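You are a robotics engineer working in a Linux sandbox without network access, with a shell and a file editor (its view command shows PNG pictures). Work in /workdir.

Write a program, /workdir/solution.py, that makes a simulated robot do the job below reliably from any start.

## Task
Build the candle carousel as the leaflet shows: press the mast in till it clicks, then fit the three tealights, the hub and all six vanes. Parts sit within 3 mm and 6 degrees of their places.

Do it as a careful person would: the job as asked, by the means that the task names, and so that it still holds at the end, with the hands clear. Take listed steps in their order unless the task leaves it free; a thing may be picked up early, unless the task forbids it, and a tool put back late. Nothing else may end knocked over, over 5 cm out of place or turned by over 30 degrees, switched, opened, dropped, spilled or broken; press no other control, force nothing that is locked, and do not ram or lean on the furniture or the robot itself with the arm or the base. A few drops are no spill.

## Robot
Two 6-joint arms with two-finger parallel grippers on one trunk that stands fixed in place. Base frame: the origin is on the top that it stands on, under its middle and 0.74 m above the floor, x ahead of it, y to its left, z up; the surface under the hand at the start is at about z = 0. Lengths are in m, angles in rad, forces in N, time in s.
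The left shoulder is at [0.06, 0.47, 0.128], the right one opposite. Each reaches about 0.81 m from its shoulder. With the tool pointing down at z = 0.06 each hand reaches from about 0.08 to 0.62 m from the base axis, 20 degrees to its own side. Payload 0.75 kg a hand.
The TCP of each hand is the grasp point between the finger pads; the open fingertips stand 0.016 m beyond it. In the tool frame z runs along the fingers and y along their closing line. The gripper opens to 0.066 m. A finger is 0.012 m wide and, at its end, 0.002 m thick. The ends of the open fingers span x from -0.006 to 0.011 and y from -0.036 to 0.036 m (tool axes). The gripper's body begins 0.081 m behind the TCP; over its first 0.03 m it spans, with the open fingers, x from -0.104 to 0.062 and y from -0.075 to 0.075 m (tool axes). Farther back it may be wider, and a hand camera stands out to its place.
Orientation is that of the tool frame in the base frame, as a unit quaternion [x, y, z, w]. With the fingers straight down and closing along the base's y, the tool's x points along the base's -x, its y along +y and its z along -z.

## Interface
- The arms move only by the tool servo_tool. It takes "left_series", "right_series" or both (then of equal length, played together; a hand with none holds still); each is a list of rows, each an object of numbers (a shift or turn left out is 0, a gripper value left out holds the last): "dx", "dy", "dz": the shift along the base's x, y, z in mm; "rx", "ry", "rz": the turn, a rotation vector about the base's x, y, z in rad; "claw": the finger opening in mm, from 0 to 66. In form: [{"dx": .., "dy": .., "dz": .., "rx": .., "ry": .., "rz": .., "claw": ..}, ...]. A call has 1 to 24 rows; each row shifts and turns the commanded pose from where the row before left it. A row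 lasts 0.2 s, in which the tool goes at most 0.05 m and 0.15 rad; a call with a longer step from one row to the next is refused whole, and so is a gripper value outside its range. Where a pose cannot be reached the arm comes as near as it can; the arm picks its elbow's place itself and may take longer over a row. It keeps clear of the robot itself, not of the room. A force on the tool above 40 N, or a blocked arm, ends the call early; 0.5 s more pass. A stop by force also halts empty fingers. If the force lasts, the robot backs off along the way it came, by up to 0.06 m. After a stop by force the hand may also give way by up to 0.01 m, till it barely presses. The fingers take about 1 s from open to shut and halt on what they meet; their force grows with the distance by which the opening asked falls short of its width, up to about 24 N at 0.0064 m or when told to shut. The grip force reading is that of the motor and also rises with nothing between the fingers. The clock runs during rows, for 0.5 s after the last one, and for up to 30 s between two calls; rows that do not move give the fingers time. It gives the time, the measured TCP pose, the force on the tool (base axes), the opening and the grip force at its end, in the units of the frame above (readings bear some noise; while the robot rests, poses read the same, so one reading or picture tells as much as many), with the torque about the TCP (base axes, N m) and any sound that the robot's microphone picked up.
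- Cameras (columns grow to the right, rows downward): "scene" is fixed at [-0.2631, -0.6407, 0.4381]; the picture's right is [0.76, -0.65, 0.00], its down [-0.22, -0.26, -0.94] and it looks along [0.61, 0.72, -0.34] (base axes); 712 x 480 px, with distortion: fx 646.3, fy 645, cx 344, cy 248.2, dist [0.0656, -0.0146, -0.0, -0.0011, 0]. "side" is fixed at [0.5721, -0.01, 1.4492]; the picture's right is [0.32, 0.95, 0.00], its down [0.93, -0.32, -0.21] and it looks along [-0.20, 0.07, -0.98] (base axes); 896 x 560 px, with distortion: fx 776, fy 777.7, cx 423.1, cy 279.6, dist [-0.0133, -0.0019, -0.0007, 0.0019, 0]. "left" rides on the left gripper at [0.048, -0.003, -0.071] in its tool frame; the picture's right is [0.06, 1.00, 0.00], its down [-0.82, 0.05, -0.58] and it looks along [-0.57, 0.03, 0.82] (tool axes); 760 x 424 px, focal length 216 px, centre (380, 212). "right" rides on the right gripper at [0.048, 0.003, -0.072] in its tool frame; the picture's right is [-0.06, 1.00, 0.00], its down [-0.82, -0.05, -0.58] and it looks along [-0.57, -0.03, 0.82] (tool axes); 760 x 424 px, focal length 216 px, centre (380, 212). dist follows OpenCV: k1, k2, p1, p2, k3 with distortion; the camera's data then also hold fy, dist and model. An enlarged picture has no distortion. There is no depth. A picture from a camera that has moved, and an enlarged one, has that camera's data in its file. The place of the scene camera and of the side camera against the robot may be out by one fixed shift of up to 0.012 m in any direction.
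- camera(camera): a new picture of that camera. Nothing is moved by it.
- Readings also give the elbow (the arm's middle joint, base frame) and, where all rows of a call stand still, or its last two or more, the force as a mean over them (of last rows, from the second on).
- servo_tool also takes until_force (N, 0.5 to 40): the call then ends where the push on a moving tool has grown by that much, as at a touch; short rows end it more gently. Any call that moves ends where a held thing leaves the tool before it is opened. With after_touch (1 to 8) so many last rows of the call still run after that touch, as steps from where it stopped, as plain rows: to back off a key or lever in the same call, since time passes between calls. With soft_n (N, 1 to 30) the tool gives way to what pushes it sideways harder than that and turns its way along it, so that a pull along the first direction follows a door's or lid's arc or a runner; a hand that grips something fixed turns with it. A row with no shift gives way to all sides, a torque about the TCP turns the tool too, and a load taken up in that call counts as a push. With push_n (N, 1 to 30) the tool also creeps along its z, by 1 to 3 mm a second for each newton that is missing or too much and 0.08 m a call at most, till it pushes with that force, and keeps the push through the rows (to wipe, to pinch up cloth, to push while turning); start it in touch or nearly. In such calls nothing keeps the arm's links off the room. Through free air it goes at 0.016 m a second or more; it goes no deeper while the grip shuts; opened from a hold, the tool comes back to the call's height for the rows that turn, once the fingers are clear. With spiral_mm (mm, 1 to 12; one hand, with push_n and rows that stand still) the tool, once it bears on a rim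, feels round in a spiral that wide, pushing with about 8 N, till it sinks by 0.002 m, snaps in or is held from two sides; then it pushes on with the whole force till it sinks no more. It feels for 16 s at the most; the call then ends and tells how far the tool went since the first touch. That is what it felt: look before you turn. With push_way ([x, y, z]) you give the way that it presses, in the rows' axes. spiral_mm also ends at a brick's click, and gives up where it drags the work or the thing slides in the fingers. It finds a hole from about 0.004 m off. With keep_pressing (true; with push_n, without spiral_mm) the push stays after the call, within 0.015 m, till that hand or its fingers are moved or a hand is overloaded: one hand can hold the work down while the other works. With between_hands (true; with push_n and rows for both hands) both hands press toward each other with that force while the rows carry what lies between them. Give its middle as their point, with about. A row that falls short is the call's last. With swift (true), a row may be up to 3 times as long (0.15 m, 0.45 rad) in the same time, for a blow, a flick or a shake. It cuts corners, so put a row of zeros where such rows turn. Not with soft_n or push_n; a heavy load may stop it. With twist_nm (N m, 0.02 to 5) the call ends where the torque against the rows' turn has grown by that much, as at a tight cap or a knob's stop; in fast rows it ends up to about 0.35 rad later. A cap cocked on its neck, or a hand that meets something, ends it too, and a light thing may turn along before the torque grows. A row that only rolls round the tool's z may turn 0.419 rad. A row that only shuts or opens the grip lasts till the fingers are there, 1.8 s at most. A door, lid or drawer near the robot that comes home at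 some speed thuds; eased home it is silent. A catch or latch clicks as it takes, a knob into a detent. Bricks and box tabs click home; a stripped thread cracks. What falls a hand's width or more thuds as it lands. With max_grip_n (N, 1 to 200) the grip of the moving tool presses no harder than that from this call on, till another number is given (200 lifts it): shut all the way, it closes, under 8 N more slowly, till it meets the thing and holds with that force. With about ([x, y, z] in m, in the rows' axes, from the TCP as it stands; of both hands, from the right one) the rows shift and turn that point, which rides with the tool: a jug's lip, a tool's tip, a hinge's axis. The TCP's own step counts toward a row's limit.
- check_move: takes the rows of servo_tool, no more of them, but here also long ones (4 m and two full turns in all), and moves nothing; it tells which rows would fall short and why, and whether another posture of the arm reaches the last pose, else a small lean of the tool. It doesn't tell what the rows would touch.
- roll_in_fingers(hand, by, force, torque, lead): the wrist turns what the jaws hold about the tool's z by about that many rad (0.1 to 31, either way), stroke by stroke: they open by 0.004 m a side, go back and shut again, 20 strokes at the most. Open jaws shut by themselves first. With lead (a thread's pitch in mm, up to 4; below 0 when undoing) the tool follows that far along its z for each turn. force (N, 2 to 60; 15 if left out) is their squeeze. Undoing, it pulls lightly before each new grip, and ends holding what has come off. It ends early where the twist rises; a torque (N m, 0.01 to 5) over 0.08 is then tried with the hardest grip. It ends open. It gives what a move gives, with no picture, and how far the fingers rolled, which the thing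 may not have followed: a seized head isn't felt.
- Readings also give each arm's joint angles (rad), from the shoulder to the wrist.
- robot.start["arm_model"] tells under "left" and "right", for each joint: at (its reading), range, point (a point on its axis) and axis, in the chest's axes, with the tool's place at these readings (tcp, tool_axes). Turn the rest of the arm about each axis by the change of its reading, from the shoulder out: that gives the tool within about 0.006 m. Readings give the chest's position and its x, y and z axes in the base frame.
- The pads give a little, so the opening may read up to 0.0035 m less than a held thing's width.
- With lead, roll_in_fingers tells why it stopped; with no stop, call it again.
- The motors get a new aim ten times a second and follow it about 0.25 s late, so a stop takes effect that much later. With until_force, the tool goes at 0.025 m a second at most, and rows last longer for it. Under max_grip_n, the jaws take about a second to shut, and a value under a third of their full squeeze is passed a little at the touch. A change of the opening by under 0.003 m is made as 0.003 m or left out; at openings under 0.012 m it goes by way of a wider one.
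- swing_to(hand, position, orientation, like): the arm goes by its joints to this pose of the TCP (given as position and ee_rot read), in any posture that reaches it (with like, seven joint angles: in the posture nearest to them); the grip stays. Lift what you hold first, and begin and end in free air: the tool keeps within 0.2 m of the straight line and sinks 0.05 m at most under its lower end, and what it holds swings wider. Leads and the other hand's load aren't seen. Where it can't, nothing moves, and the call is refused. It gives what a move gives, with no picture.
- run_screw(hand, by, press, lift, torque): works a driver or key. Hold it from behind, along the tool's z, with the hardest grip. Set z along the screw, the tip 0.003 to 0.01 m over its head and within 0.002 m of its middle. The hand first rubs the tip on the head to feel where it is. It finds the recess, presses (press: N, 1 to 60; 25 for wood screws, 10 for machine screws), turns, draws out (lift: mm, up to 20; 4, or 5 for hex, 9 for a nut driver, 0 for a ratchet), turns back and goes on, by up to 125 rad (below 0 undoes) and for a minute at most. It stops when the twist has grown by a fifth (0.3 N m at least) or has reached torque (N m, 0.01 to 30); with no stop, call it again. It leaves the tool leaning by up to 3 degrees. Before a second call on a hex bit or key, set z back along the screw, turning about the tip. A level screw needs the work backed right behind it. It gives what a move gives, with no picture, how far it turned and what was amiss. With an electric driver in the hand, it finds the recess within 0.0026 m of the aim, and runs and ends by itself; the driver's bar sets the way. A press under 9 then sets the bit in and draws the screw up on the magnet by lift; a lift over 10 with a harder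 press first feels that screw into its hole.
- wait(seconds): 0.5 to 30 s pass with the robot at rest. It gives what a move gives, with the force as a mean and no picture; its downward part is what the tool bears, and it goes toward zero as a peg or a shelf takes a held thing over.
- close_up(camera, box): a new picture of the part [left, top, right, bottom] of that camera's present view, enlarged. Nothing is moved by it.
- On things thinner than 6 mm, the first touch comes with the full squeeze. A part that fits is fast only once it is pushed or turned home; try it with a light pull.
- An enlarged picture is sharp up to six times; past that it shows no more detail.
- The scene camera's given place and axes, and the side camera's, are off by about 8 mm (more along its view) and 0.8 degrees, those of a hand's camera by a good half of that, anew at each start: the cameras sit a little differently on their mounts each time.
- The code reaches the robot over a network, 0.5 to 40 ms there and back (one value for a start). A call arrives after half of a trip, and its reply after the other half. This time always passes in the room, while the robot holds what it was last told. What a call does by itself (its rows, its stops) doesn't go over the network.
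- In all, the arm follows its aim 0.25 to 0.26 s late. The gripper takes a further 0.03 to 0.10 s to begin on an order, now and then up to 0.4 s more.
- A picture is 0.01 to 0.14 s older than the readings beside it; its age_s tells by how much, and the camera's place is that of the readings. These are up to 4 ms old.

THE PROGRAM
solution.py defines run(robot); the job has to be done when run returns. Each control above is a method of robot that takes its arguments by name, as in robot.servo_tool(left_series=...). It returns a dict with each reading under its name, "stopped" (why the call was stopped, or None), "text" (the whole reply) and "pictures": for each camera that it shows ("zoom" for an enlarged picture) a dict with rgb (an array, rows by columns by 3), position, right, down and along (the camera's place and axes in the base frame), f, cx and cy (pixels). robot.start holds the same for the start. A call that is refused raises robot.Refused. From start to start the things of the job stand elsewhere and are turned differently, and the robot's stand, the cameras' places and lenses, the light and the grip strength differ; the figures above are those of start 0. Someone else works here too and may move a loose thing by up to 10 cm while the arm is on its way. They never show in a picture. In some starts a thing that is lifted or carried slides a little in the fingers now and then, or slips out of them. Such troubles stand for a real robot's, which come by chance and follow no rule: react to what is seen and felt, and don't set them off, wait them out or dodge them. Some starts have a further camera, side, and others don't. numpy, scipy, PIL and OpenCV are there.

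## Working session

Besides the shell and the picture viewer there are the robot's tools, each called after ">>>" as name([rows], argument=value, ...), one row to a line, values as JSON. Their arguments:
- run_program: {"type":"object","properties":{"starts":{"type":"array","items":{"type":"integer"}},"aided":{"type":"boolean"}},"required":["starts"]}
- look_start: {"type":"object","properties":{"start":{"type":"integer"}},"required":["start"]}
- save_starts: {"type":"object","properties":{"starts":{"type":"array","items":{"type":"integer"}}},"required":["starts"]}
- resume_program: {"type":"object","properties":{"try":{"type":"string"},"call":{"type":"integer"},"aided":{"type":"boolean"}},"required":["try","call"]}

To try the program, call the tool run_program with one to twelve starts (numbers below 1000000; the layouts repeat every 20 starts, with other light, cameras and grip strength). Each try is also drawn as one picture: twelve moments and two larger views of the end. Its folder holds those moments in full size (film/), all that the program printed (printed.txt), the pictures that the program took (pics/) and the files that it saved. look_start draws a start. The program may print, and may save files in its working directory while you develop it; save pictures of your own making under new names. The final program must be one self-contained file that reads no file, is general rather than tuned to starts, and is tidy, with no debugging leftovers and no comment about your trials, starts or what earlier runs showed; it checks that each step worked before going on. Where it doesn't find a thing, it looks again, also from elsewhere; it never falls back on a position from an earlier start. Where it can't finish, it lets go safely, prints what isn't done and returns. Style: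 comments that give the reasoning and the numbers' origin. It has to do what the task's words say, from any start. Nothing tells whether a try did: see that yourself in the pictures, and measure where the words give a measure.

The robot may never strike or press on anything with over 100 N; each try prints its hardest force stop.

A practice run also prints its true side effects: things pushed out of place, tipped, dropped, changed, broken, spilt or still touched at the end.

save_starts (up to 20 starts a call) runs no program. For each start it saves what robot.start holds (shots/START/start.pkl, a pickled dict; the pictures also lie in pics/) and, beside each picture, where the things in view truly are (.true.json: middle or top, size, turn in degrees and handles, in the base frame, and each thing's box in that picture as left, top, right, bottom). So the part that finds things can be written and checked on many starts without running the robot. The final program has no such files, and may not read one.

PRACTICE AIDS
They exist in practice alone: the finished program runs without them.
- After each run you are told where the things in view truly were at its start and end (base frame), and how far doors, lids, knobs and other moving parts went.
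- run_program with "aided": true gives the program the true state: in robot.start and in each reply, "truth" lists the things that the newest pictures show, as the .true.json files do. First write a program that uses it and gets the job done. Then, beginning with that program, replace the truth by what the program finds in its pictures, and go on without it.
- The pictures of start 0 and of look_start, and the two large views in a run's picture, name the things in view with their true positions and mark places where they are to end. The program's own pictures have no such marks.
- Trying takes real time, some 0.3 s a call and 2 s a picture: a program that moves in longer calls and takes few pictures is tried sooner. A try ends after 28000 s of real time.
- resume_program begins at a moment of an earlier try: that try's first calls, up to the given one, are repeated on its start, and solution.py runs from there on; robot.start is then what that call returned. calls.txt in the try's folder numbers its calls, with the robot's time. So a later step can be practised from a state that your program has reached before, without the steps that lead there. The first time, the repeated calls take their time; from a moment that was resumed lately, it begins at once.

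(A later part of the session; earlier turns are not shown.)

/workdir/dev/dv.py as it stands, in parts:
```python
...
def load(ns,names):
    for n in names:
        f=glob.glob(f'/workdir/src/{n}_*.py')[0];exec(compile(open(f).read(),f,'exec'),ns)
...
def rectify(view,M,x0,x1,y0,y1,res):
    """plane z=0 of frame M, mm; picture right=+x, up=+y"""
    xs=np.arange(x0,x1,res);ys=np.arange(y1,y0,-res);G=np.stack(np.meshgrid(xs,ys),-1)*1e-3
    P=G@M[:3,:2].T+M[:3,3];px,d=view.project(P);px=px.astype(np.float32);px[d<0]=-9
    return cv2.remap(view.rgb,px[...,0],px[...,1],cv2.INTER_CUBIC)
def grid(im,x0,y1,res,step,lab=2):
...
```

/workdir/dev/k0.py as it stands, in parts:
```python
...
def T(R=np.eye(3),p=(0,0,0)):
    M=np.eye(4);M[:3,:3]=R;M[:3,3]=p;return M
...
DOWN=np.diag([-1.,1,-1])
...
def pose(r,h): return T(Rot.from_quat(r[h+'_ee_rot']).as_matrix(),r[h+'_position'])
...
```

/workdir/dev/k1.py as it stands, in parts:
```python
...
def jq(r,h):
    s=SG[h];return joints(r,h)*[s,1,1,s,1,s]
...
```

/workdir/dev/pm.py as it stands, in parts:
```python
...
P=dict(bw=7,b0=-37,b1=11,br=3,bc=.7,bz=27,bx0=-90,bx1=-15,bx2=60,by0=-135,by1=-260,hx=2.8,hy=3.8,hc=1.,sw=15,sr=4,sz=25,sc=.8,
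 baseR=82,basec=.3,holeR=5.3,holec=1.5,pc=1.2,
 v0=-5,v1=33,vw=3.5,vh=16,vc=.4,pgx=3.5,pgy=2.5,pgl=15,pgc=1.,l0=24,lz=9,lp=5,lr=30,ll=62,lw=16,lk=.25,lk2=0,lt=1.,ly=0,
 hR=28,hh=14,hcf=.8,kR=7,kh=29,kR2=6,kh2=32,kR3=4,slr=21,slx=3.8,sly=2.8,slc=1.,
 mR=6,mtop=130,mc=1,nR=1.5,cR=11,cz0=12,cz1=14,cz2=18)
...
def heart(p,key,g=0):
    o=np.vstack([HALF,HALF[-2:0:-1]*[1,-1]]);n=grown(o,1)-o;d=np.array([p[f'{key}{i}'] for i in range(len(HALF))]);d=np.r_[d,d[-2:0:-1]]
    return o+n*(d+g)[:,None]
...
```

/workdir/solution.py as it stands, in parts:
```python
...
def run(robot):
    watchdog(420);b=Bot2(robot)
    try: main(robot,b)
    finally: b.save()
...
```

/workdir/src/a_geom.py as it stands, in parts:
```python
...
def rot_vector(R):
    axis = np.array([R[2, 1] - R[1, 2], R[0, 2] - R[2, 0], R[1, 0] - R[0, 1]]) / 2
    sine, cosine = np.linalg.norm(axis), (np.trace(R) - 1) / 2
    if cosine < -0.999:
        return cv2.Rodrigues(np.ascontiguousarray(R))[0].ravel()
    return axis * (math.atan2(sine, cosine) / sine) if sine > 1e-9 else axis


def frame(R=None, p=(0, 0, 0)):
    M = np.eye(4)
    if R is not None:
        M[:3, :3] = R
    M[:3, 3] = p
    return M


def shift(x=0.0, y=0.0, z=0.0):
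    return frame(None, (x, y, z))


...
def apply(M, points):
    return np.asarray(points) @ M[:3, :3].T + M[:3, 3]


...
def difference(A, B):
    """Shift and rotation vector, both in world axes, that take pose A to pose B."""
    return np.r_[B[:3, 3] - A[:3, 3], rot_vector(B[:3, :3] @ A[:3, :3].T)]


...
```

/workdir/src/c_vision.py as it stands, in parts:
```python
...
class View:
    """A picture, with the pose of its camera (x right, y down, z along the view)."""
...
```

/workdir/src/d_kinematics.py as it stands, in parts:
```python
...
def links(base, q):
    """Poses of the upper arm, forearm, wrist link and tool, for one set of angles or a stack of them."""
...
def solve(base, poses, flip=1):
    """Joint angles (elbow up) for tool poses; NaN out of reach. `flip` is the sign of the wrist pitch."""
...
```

View /workdir/v/s.png

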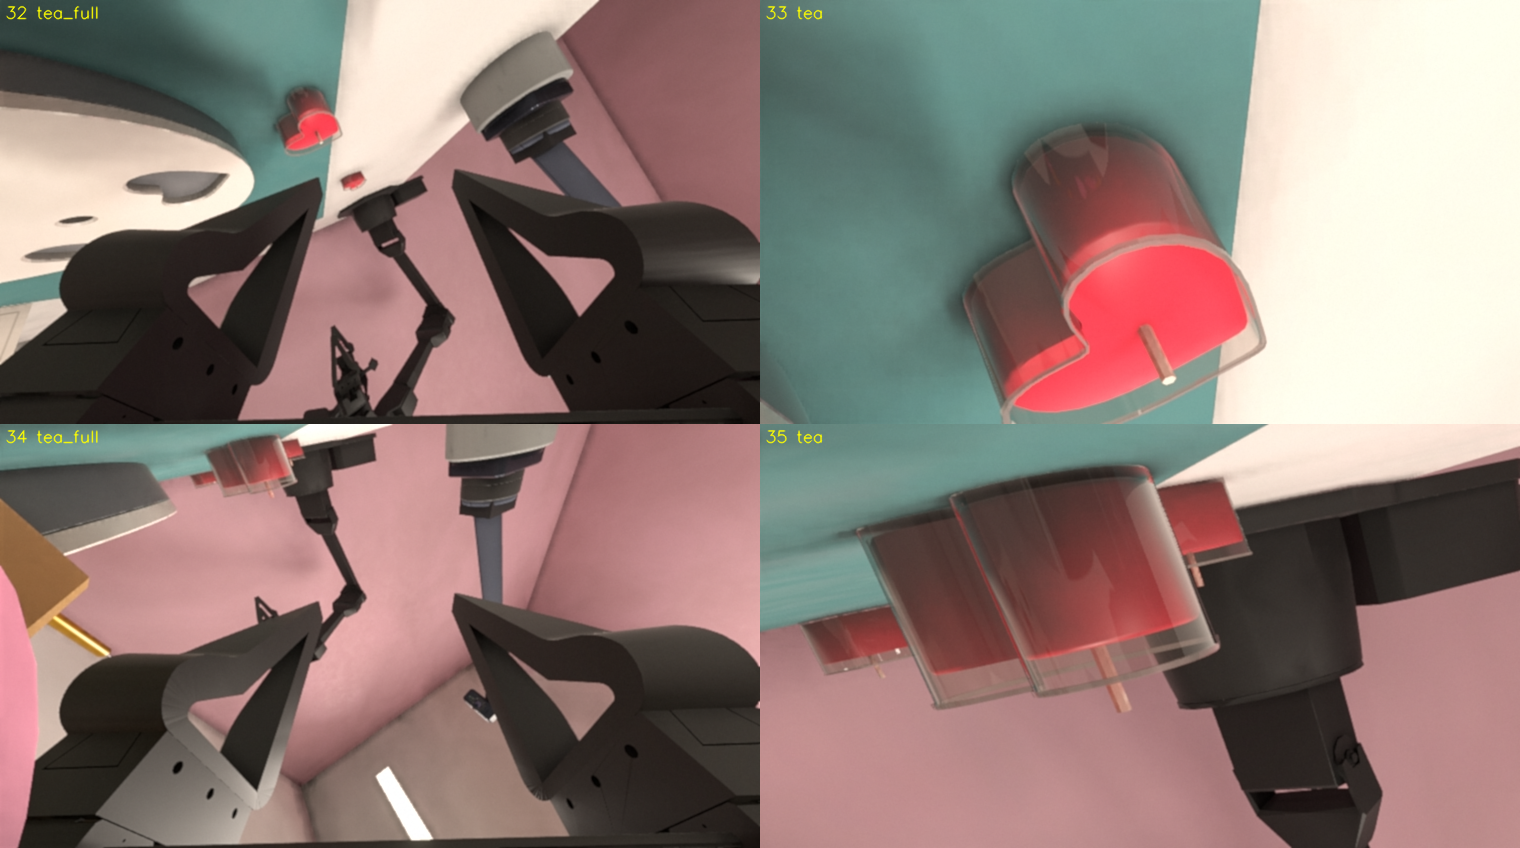

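```bash
cd /workdir; cat > dev/t13.py <<'EOF'
from pm import *
import k1
P.update(pickle.load(open('v/P3.pkl','rb')))
d=pickle.load(open('runs/004_start4/data.pkl','rb'));poses=pickle.load(open('v/p4b.pkl','rb'))
print(np.round(heart(P,'pk')[:13],1).tolist())
ims=[]
for z in(24,25,26,29):
    v=View(d['pics'][33],poses[32],(0,0))
    im=rectify(v,shift(.234,-.03,z*1e-3),-32,32,-32,32,.16);ims.append(grid(im,-32,32,.16,5))
cv2.imwrite('v/a.png',np.hstack(ims)[...,::-1])
import json
print([t for t in json.load(open('shots/4/pics/000_side.true.json')) if 'tea' in t['name']])
# lag data
for run in('003_start4','004_start4','006_start3'):
    try:d=pickle.load(open(f'runs/{run}/data.pkl','rb'))
    except Exception as e:print(e);continue
    print(run,len(d['log']))
EOF
python3 dev/t13.py; head -c 1500 runs/006_start3/calls.txt
```

```text
[[20.3, 0.0], [17.5, 4.0], [13.1, 9.1], [8.7, 13.9], [3.7, 18.5], [-1.5, 21.6], [-7.0, 23.1], [-12.7, 22.4], [-17.4, 19.1], [-19.6, 14.0], [-18.9, 9.1], [-15.8, 5.0], [-13.5, 0.0]]
1 1.0 s servo_tool
2 2.7 s servo_tool
3 3.6 s servo_tool
4 5.9 s servo_tool
5 7.6 s servo_tool
6 7.6 s check_move
7 7.6 s check_move
8 7.6 s check_move
9 7.6 s check_move
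10 7.6 s check_move
11 7.6 s check_move
12 7.6 s check_move
13 7.6 s check_move
14 7.6 s check_move
15 9.3 s servo_tool
16 11.4 s servo_tool
17 11.4 s camera
18 14.6 s servo_tool
19 14.6 s camera
20 16.5 s servo_tool
21 16.5 s camera
22 19.2 s servo_tool
23 19.2 s camera
24 22.6 s servo_tool
25 22.6 s camera
26 24.1 s servo_tool
27 24.1 s camera
28 26.8 s servo_tool
29 26.8 s camera
30 29.1 s servo_tool
31 29.1 s camera
32 31.7 s servo_tool
33 33.4 s servo_tool
34 33.4 s camera
35 36.5 s servo_tool
36 36.5 s camera
37 38.4 s servo_tool
38 38.4 s camera
39 41.1 s servo_tool
40 41.1 s camera
41 44.5 s servo_tool
42 44.5 s camera
43 46.0 s servo_tool
44 46.0 s camera
45 48.7 s servo_tool
46 48.7 s camera
47 51.0 s servo_tool
48 51.0 s camera
49 53.2 s servo_tool
50 55.9 s servo_tool
51 61.2 s servo_tool
52 63.0 s servo_tool
53 64.1 s servo_tool
54 64.1 s camera
55 64.1 s close_up
56 64.1 s camera
57 66.2 s servo_tool
58 66.2 s camera
59 66.2 s close_up
60 66.2 s camera
61 68.4 s servo_tool
62 68.4 s camera
63 68.4 s close_up
64 68.4 s camera
65 70.5 s servo_tool
66 70.5 s camera
67 70.5 s close_up
68 70.5 s camera
69 75.9 s servo_tool
70 76.8 s servo_tool
71 76.8 s camera
72 76.8 s close_up
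73 76.8 s camera
74 79.0 s servo_tool
75 79.0 s camera
76 79.0 s close_up
77 79.0 s camera
78 81.5 s servo_tool
79 81.5 s Traceback (most recent call last):
  File "/workdir/dev/t13.py", line 12, in <module>
    print([t for t in json.load(open('shots/4/pics/000_side.true.json')) if 'tea' in t['name']])
                                                                                     ~^^^^^^^^
TypeError: string indices must be integers, not 'str'
```

View /workdir/v/a.png

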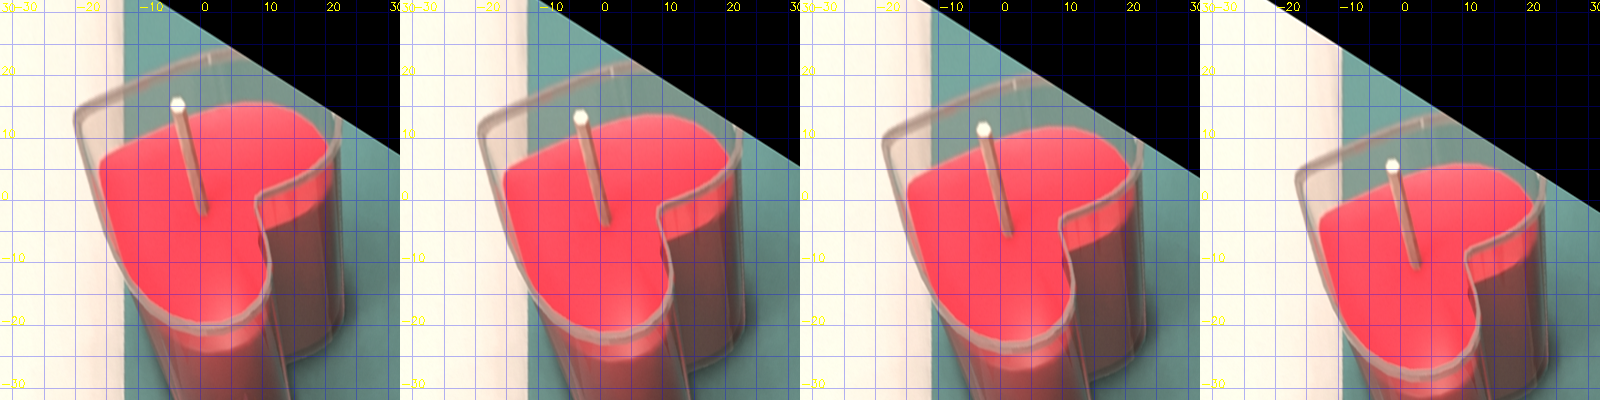

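```bash
cd /workdir; cat > dev/t14.py <<'EOF'
from pm import *
import k1
load(globals(),'d')
def grav(q):
    L=links(np.eye(4),q);pts=[np.zeros(3),np.zeros(3),L[1,:3,3],L[2,:3,3],L[2,:3,3],L[2,:3,3]]
    ax=[Z,L[0,:3,1],L[0,:3,1],L[1,:3,2],L[2,:3,1],L[3,:3,2]]
    ms=[(1,L[1,:3,3]*.66),(2,(L[1,:3,3]+L[2,:3,3])/2),(5,apply(L[3],[-.01,0,-.11]))]
    return np.array([[ax[j]@np.cross(c-pts[j],[0,0,-9.81]) if last>=j else 0 for last,c in ms] for j in range(6)])
for run in('003_start4','004_start4','006_start3'):
  d=pickle.load(open(f'runs/{run}/data.pkl','rb'))
  for h in SIDE:
    B=shift(.06,-.47*SIDE[h],.128);prev=None;D=[]
    for hh,M,r in d['log']:
        if hh!=h:continue
        c=solve(B,M);q=solve(B,k1.pose(r,h))
        if prev is not None and not np.isnan(c+q).any() and np.abs(c-q).max()<.06:D.append((c-q,q-prev,grav(q)))
        prev=q
    if len(D)<12:continue
    E,DQ,GG=map(np.array,zip(*D));print(run,h,len(D))
    for j in range(6):
        k=np.abs(DQ[:,j])>.01
        if k.sum()<6:continue
        s=np.sign(DQ[k,j]);g=GG[k,j]@[.8,.7,.9]
        out=''
        for A in(np.c_[s,s*0+1],np.c_[s,s*0+1,g],np.c_[s,s*0+1,g,s*np.abs(g)]):
            x=np.linalg.lstsq(A,E[k,j],rcond=None)[0];out+=f' {x*1e3} rms {np.std(E[k,j]-A@x)*1e3:.2f} |'
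        print(' ',j,k.sum(),'g range',g.min().round(2),g.max().round(2),out)
EOF
python3 dev/t14.py
```

```text
003_start4 right 86
  0 13 g range 0.0 0.0  [2.203 0.386] rms 4.01 | [2.203 0.386 0.   ] rms 4.01 | [2.203 0.386 0.    0.   ] rms 4.01 |
  1 12 g range 3.3 6.31  [10.351  2.479] rms 3.93 | [ 9.254 -7.527  2.121] rms 3.68 | [10.959 -8.113  2.287 -0.38 ] rms 3.68 |
  2 13 g range 3.2 3.92  [ 2.148 -3.964] rms 9.83 | [  2.066 -50.17   12.903] rms 9.49 | [-64.608 -69.409  18.243  18.61 ] rms 8.82 |
  3 12 g range -0.42 0.28  [ 4.186 -1.068] rms 6.10 | [ 3.346 -1.249 -4.253] rms 6.05 | [  8.381  -0.191 -16.81  -30.348] rms 5.87 |
  4 13 g range -0.45 0.23  [2.588 0.884] rms 3.20 | [ 2.404  0.793 -2.494] rms 3.18 | [  3.557   0.769 -14.267 -17.177] rms 3.02 |
  5 13 g range -0.05 0.05  [ 1.482 -3.18 ] rms 7.40 | [  -1.195   -3.14  -202.035] rms 4.99 | [   1.917   -2.566 -237.962 -134.777] rms 4.65 |
006_start3 right 24
  0 15 g range 0.0 0.0  [-0.071  0.974] rms 10.81 | [-0.071  0.974  0.   ] rms 10.81 | [-0.071  0.974  0.     0.   ] rms 10.81 |
  1 15 g range 2.26 6.67  [ 6.06  -0.749] rms 8.05 | [ 9.305 14.646 -3.239] rms 7.12 | [14.729 18.495 -3.835 -1.016] rms 7.06 |
  2 19 g range 3.33 4.07  [2.9   9.473] rms 12.00 | [  2.291 107.606 -26.34 ] rms 11.11 | [-18.836 106.927 -26.122   5.672] rms 11.07 |
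  3 16 g range -0.39 0.39  [-5.022  0.339] rms 15.61 | [-5.213  0.383 -1.865] rms 15.60 | [-6.38  -0.077 43.055 50.519] rms 15.50 |
  4 21 g range -0.22 0.53  [ -2.87  -18.517] rms 13.29 | [ -2.956 -18.368  -1.499] rms 13.29 | [ -6.88  -18.282  13.423  31.644] rms 12.94 |
  5 22 g range -0.02 0.05  [-1.412 -0.879] rms 13.93 | [  -0.745    0.6   -231.578] rms 13.49 | [  -3.959    0.515 -575.687  519.296] rms 12.57 |
```

```bash
cd /workdir; cat > dev/t15.py <<'EOF'
from pm import *
import k1
load(globals(),'d')
for run in('006_start3',):
  d=pickle.load(open(f'runs/{run}/data.pkl','rb'))
  for h in SIDE:
    B=shift(.06,-.47*SIDE[h],.128);prev=None
    for hh,M,r in d['log']:
        if hh!=h:continue
        c=solve(B,M);q=solve(B,k1.pose(r,h))
        if prev is not None:print(h[0],'%5.1f'%r['clock'],np.round((q-prev),2),np.round((c-q)*1e3).astype(int),np.round(difference(k1.pose(r,h),M)*1e3).astype(int),np.round((k1.jq(r,h)-q)*1e3).astype(int))
        prev=q
print(d['log'][5][2]['text'])
EOF
python3 dev/t15.py
```

```text
l   2.7 [ 0.48 -0.52  0.49 -0.01  0.02  0.48] [  0 -12  21   4   0   5] [-5  2 -3  6  8 -4] [ 2  1  0 -1  0  3]
l  33.4 [-0.44  0.23  0.06  0.   -0.29 -0.44] [-2 18 -1  0 -1  0] [ 1 -1 -5 10 12 -2] [ 1  2 -2  0  1  2]
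l  36.5 [-0.05  0.2  -0.24 -0.02  0.07  1.35] [-12  -5   6  18 -17  -6] [  1  -2   0   4 -24  -7] [ 0  2  0  1  1 -1]
l  38.4 [-0.13  0.    0.01 -0.3  -0.35 -0.4 ] [ -9   7   3  10 -13  -8] [ 0 -3 -4  5 -5  1] [ 1  2 -3 -2  2  1]
l  41.1 [-0.41 -0.07  0.17  0.75  0.1  -1.63] [  3 -11   3  -5   5  -2] [-1  3  3 -6  3  7] [ 0  2 -2 -1  1  0]
l  44.5 [ 0.63 -0.02 -0.1  -0.51  0.39 -0.66] [ 17 -16   4 -22 -10  11] [  0   1   4 -32  -5   9] [ 1  1 -2 -2  1  0]
l  46.0 [-0.03  0.    0.23  0.3  -0.21 -0.25] [ 12 -10  14 -10 -27   8] [  1   1  -2 -22  -9   2] [ 0  2 -1  0  1 -1]
l  48.7 [ 0.4  -0.36  0.38 -0.58 -0.27  1.43] [  6   8   8 -13 -13  24] [ 1 -1 -4 -9 -2 -8] [ 0  1 -1  2  0 -1]
l  51.0 [-0.76  0.19 -0.36  0.21 -0.29 -0.82] [ 12   4  -8 -28  -4  33] [  2  -2   2 -15   3 -12] [ 0  1  0 -2  1  2]
l  53.2 [ 0.79 -0.18 -0.14  0.13  0.85  1.44] [ -9 -13   0  12   6  -7] [ -3   1   3  10 -10   0] [-1  1 -3  0  0  0]
l  63.0 [-0.53  0.33  0.46 -1.74 -0.94  2.36] [-13   4  12 -28 -23  29] [-1 -1 -5  7 -6 13] [ 0  1 -1 -1 -2  0]
r   5.9 [-0.71 -0.79  0.89  0.01 -0.09 -0.71] [ 12 -12  29 -13 -19  10] [ -2   0  -6 -12  -4   0] [ 0  0 -3  1  0  1]
r   7.6 [ 0.07  0.41 -0.49  0.01 -0.55 -0.23] [ 19   1   4 -26 -22  20] [  2   5   0  -8 -20  -4] [ 0  3 -4  0  3 -1]
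r   9.3 [-0.07 -0.42  0.5  -0.01  0.54  0.23] [ 11  -4  22 -18  -6  14] [ -2  -2  -6 -20   8  -6] [ 1  2 -1 -2  1  2]
r  11.4 [ 0.59  0.37 -0.08 -0.02 -0.27  0.59] [ -1  16  -1  -3 -15   3] [ 4  3 -5 -2 -2 -4] [-1  1 -1  0  1 -2]
r  14.6 [ 0.02  0.2  -0.28  0.02  0.09 -1.36] [ 10  -1  13 -18 -26   1] [  1   2  -4  -2 -23  10] [-1  3 -2  1  2 -1]
r  16.5 [ 0.11  0.03 -0.01  0.26 -0.37  0.4 ] [ 10   1   4 -14 -21   8] [  0   3  -1   4 -17  -3] [-1  3 -3  1  2 -2]
r  19.2 [ 0.36 -0.05  0.15 -0.71  0.13  1.53] [ 3 -7 -1 -5 10 13] [ -1  -2   3   3  -5 -12] [ 1  3 -3 -2  3  2]
r  22.6 [-0.55 -0.07 -0.02  0.52  0.35  0.79] [-13 -18  11  21 -18 -12] [ 0  0  3 35 -4 -3] [-1  1 -3  2 -1 -1]
r  24.1 [ 0.03 -0.    0.23 -0.3  -0.18  0.23] [-12 -10  20  17 -28  -6] [ 0 -1 -4 25  2 -6] [-1  1 -1  1  1 -2]
r  26.8 [-0.27 -0.41  0.47  0.53 -0.42 -1.3 ] [-18  11  12  24 -13 -41] [ 1 -1 -5 14  5  9] [-1  3 -1  2  1 -3]
r  29.1 [ 0.59  0.28 -0.47 -0.25 -0.19  0.69] [-11  10 -10  28  -8 -31] [ 3  4  1 14  6 11] [ 0  0 -1  0 -1 -2]
r  31.7 [-0.88 -0.35  0.02 -0.06  0.86 -1.55] [  4  -3  21 -17 -11  -3] [ -1  -3  -6 -18   4   4] [ 1  2 -2 -1  1 -1]
r  55.9 [ 0.88  0.69 -0.38 -0.02 -0.29  0.87] [ -4  14 -18   2   0  -2] [ 3  4 -1  4  0 -2] [ 1  1  1  0 -1 -1]
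r  64.1 [ 0.  0. -0. -0. -0.  0.] [ -4  12 -13   4   3  -2] [ 2  2 -1  0  4 -2] [ 0  2 -2  1  0 -1]
r  66.2 [-0.01  0.   -0.01  0.02  0.01 -0.79] [  3  10  -8 -14  -3   0] [  3   2  -2  -5 -13   4] [ 0  1 -2  0  1  0]
r  68.4 [-0.01  0.01 -0.02  0.01  0.02 -0.79] [  8  -5  15 -20 -27   4] [  1   1  -2   6 -25   6] [-2  1 -1  1  0 -2]
r  70.5 [-0.    0.01 -0.01 -0.    0.01 -0.79] [  9 -12  26 -18 -41   7] [  1   2  -2  16 -28   3] [-1  1 -2 -1  1 -1]
r  76.8 [ 0.01 -0.    0.02 -0.03 -0.03  3.16] [ -6 -11   6  16 -14  -8] [ 0  1  3 24  5  0] [ 0  0  0  0 -1  0]
r  79.0 [ 0.    0.   -0.01 -0.01  0.02  0.79] [ -8 -11  20  21 -35 -13] [ 0  2 -1 33  7  3] [ 0  0  0  2 -1 -3]
r  81.5 [ 0.  0. -0.  0.  0.  0.] [ -8 -12  21  21 -35 -13] [ 0  2 -1 33  7  3] [ 0 -1  1  2 -1 -4]
r  84.9 [-0.01 -0.    0.02  0.02 -0.04 -1.58] [-2 -9 -2  4  0 -5] [ 0  0  5 12 -2  2] [ 1  2 -2  1  2 -1]
r  89.8 [-0.21 -0.35  0.58  0.75 -0.72 -2.23] [  9 -16  16  -6 -41   1] [  1   0   3  14 -30 -16] [ 0  1 -2 -1  0  1]
r  92.4 [ 0.   -0.01  0.02  0.01 -0.03  1.04] [  7  -5   0 -12  -8   8] [ -1   1   2   0 -11   0] [ 0  1 -2 -4  0  1]
r  95.7 [-0.   -0.   -0.    0.    0.03 -1.05] [ 11  -3   5 -17 -38  13] [  3   2   0   5 -27 -17] [-1  3 -3 -1  0  0]
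clock: 9.3
left_position: [0.2832, 0.4191, 0.2822]
left_ee_rot: [-0.002, 1.0, -0.003, 0.002]
left_contact_force: [4.0, -1.1, 2.0]
left_wrist_torque: [0.01, -0.08, 0.01]
left_opening: 0.0659
left_finger_force: 0.1
left_joint angles: [0.218, -0.417, 0.0, 1.801, 0.007, 1.752, 0.222]
left_elbow: [-0.005, 0.4851, 0.4258]
right_position: [0.2823, -0.4185, 0.2857]
right_ee_rot: [-0.003, 1.0, 0.01, 0.004]
right_contact_force: [4.4, 1.4, 1.5]
right_wrist_torque: [0.0, -0.2, -0.02]
right_opening: 0.0659
right_finger_force: 0.0
right_joint angles: [0.213, -0.421, 0.0, 1.794, 0.016, 1.758, 0.211]
right_elbow: [-0.007, -0.4839, 0.426]
right joints allow a turn about the tool's z of: [2.793, -3.142]
chest position: [0.0, -0.0, 0.1279]
chest axes: [[1.0, 0.0, 0.0], [0.0, 1.0, 0.0], [0.0, 0.0, 1.0]]
```

```bash
cd /workdir; cat > dev/t16.py <<'EOF'
from pm import *
import k1
from scipy.optimize import least_squares
load(globals(),'d')
def grav(q):
    L=links(np.eye(4),q);pts=[np.zeros(3),np.zeros(3),L[1,:3,3],L[2,:3,3],L[2,:3,3],L[2,:3,3]]
    ax=[Z,L[0,:3,1],L[0,:3,1],L[1,:3,2],L[2,:3,1],L[3,:3,2]]
    ms=[(1,L[1,:3,3]*.66),(2,(L[1,:3,3]+L[2,:3,3])/2),(5,apply(L[3],[-.01,0,-.11]))]
    return np.array([[ax[j]@np.cross(c-pts[j],[0,0,-9.81]) if last>=j else 0 for last,c in ms] for j in range(6)])@[.8,.7,.9]
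for run in('003_start4','006_start3'):
  d=pickle.load(open(f'runs/{run}/data.pkl','rb'))
  for h in SIDE:
    B=shift(.06,-.47*SIDE[h],.128);prev=None;D=[]
    for hh,M,r in d['log']:
        if hh!=h:continue
        q=solve(B,k1.pose(r,h))
        if prev is not None and not np.isnan(q).any():D.append((M,q,q-prev,grav(q),r['clock']))
        prev=q
    if len(D)<8:continue
    Ms,Q,DQ,GG,Tt=map(np.array,zip(*D));W=np.abs(DQ)>.035
    def res(x):
        C=np.array([frame(M[:3,:3]@rot(x[3:6]),M[:3,3]+x[:3]) for M in Ms])
        return np.r_[((solve(B,C)-Q-np.sign(DQ)*x[6:12]-GG*x[12:18])*W).ravel(),x[12:18]*.1]
    s=least_squares(res,np.zeros(18),loss='soft_l1',f_scale=.002);print(run,h,len(D),'\n',s.x.reshape(3,6)*1e3,'start rot',rot_vector(k1.pose(d['start'],h)[:3,:3].T@DOWN)*1e3)
    R=s.fun[:-6].reshape(-1,6);print(np.sqrt((R**2).sum(0)/W.sum(0))*1e3)
    if run[2]=='6' and h=='right':
        for t,r,dq in zip(Tt,R,DQ):print('%5.1f'%t,np.round(r*1e3,1),np.round(dq,2))
EOF
python3 dev/t16.py
```

```text
003_start4 right 86 
 [[ -0.369   0.216   6.877 -15.088 -15.755   2.945]
 [  3.064  11.422   4.68    5.157   2.786   1.871]
 [ -0.     -2.919  -2.237 -13.273  -7.912  -3.543]] start rot [-10. -10.   6.]
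[3.048 2.819 7.812 3.175 3.258 2.892]
006_start3 left 11 
 [[ -0.129  -0.46    7.263  14.711 -14.798  -2.447]
 [  2.23   10.743   8.391   4.01    4.916   3.503]
 [ -0.     -3.089  -2.553 -14.102  -0.795  -8.46 ]] start rot [ 12. -10.  -4.]
[2.464 2.42  3.187 2.319 4.817 2.958]
006_start3 right 24 
 [[ -0.278   0.217   9.284 -18.951 -15.075   1.645]
 [  2.055  10.26    8.947   2.424   3.911   4.214]
 [ -0.     -2.327  -2.594 -29.715  -8.594 -14.946]] start rot [-14. -10.   6.]
[4.306 2.565 3.973 2.897 3.733 4.875]
  5.9 [ 1.7 -3.4  3.9  0.   0.4  6.2] [-0.71 -0.79  0.89  0.01 -0.09 -0.71]
  7.6 [ 7.   1.2 -0.1 -0.  -2.6  8.3] [ 0.07  0.41 -0.49  0.01 -0.55 -0.23]
  9.3 [ 1.2  4.7 -3.2 -0.   4.9  2.2] [-0.07 -0.42  0.5  -0.01  0.54  0.23]
 11.4 [-3.4 -2.1  8.4  0.  -6.9  0.1] [ 0.59  0.37 -0.08 -0.02 -0.27  0.59]
 14.6 [-0.   0.8  3.3  0.  -1.6 -4.3] [ 0.02  0.2  -0.28  0.02  0.09 -1.36]
 16.5 [-0.6 -0.   0.   0.9 -3.  -4.7] [ 0.11  0.03 -0.01  0.26 -0.37  0.4 ]
 19.2 [ 6.2 -0.1 -4.  -0.9  6.3  8.2] [ 0.36 -0.05  0.15 -0.71  0.13  1.53]
 22.6 [ 2.5 -2.   0.  -2.2 -1.  -0.9] [-0.55 -0.07 -0.02  0.52  0.35  0.79]
 24.1 [-0.   0.   2.8  4.8  0.8  1.4] [ 0.03 -0.    0.23 -0.3  -0.18  0.23]
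 26.8 [ -8.2  -0.4   3.5   5.6  -0.1 -11.8] [-0.27 -0.41  0.47  0.53 -0.42 -1.3 ]
 29.1 [-1.  -0.1 -4.6 -2.2  7.9  0.4] [ 0.59  0.28 -0.47 -0.25 -0.19  0.69]
 31.7 [-6.   5.9 -0.   1.3  0.4 -6.3] [-0.88 -0.35  0.02 -0.06  0.86 -1.55]
 55.9 [-2.6  0.1 -2.2  0.   2.6 -0.8] [ 0.88  0.69 -0.38 -0.02 -0.29  0.87]
 64.1 [-0. -0.  0.  0.  0. -0.] [ 0.  0. -0. -0. -0.  0.]
 66.2 [-0.  -0.   0.  -0.  -0.  -0.4] [-0.01  0.   -0.01  0.02  0.01 -0.79]
 68.4 [ 0.  -0.   0.  -0.  -0.  -1.8] [-0.01  0.01 -0.02  0.01  0.02 -0.79]
 70.5 [ 0.  -0.   0.   0.   0.   3.2] [-0.    0.01 -0.01 -0.    0.01 -0.79]
 76.8 [ 0.  0. -0.  0.  0.  1.] [ 0.01 -0.    0.02 -0.03 -0.03  3.16]
 79.0 [ 0. -0.  0.  0. -0. -2.] [ 0.    0.   -0.01 -0.01  0.02  0.79]
 81.5 [ 0. -0.  0. -0. -0. -0.] [ 0.  0. -0.  0.  0.  0.]
 84.9 [ 0.  -0.  -0.  -0.   2.4  4.7] [-0.01 -0.    0.02  0.02 -0.04 -1.58]
 89.8 [-1.1  0.2 -2.  -0.7  1.5 -5.3] [-0.21 -0.35  0.58  0.75 -0.72 -2.23]
 92.4 [ 0.   0.  -0.  -0.   0.  -1.5] [ 0.   -0.01  0.02  0.01 -0.03  1.04]
 95.7 [ 0.   0.   0.  -0.  -0.   7.1] [-0.   -0.   -0.    0.    0.03 -1.05]
```

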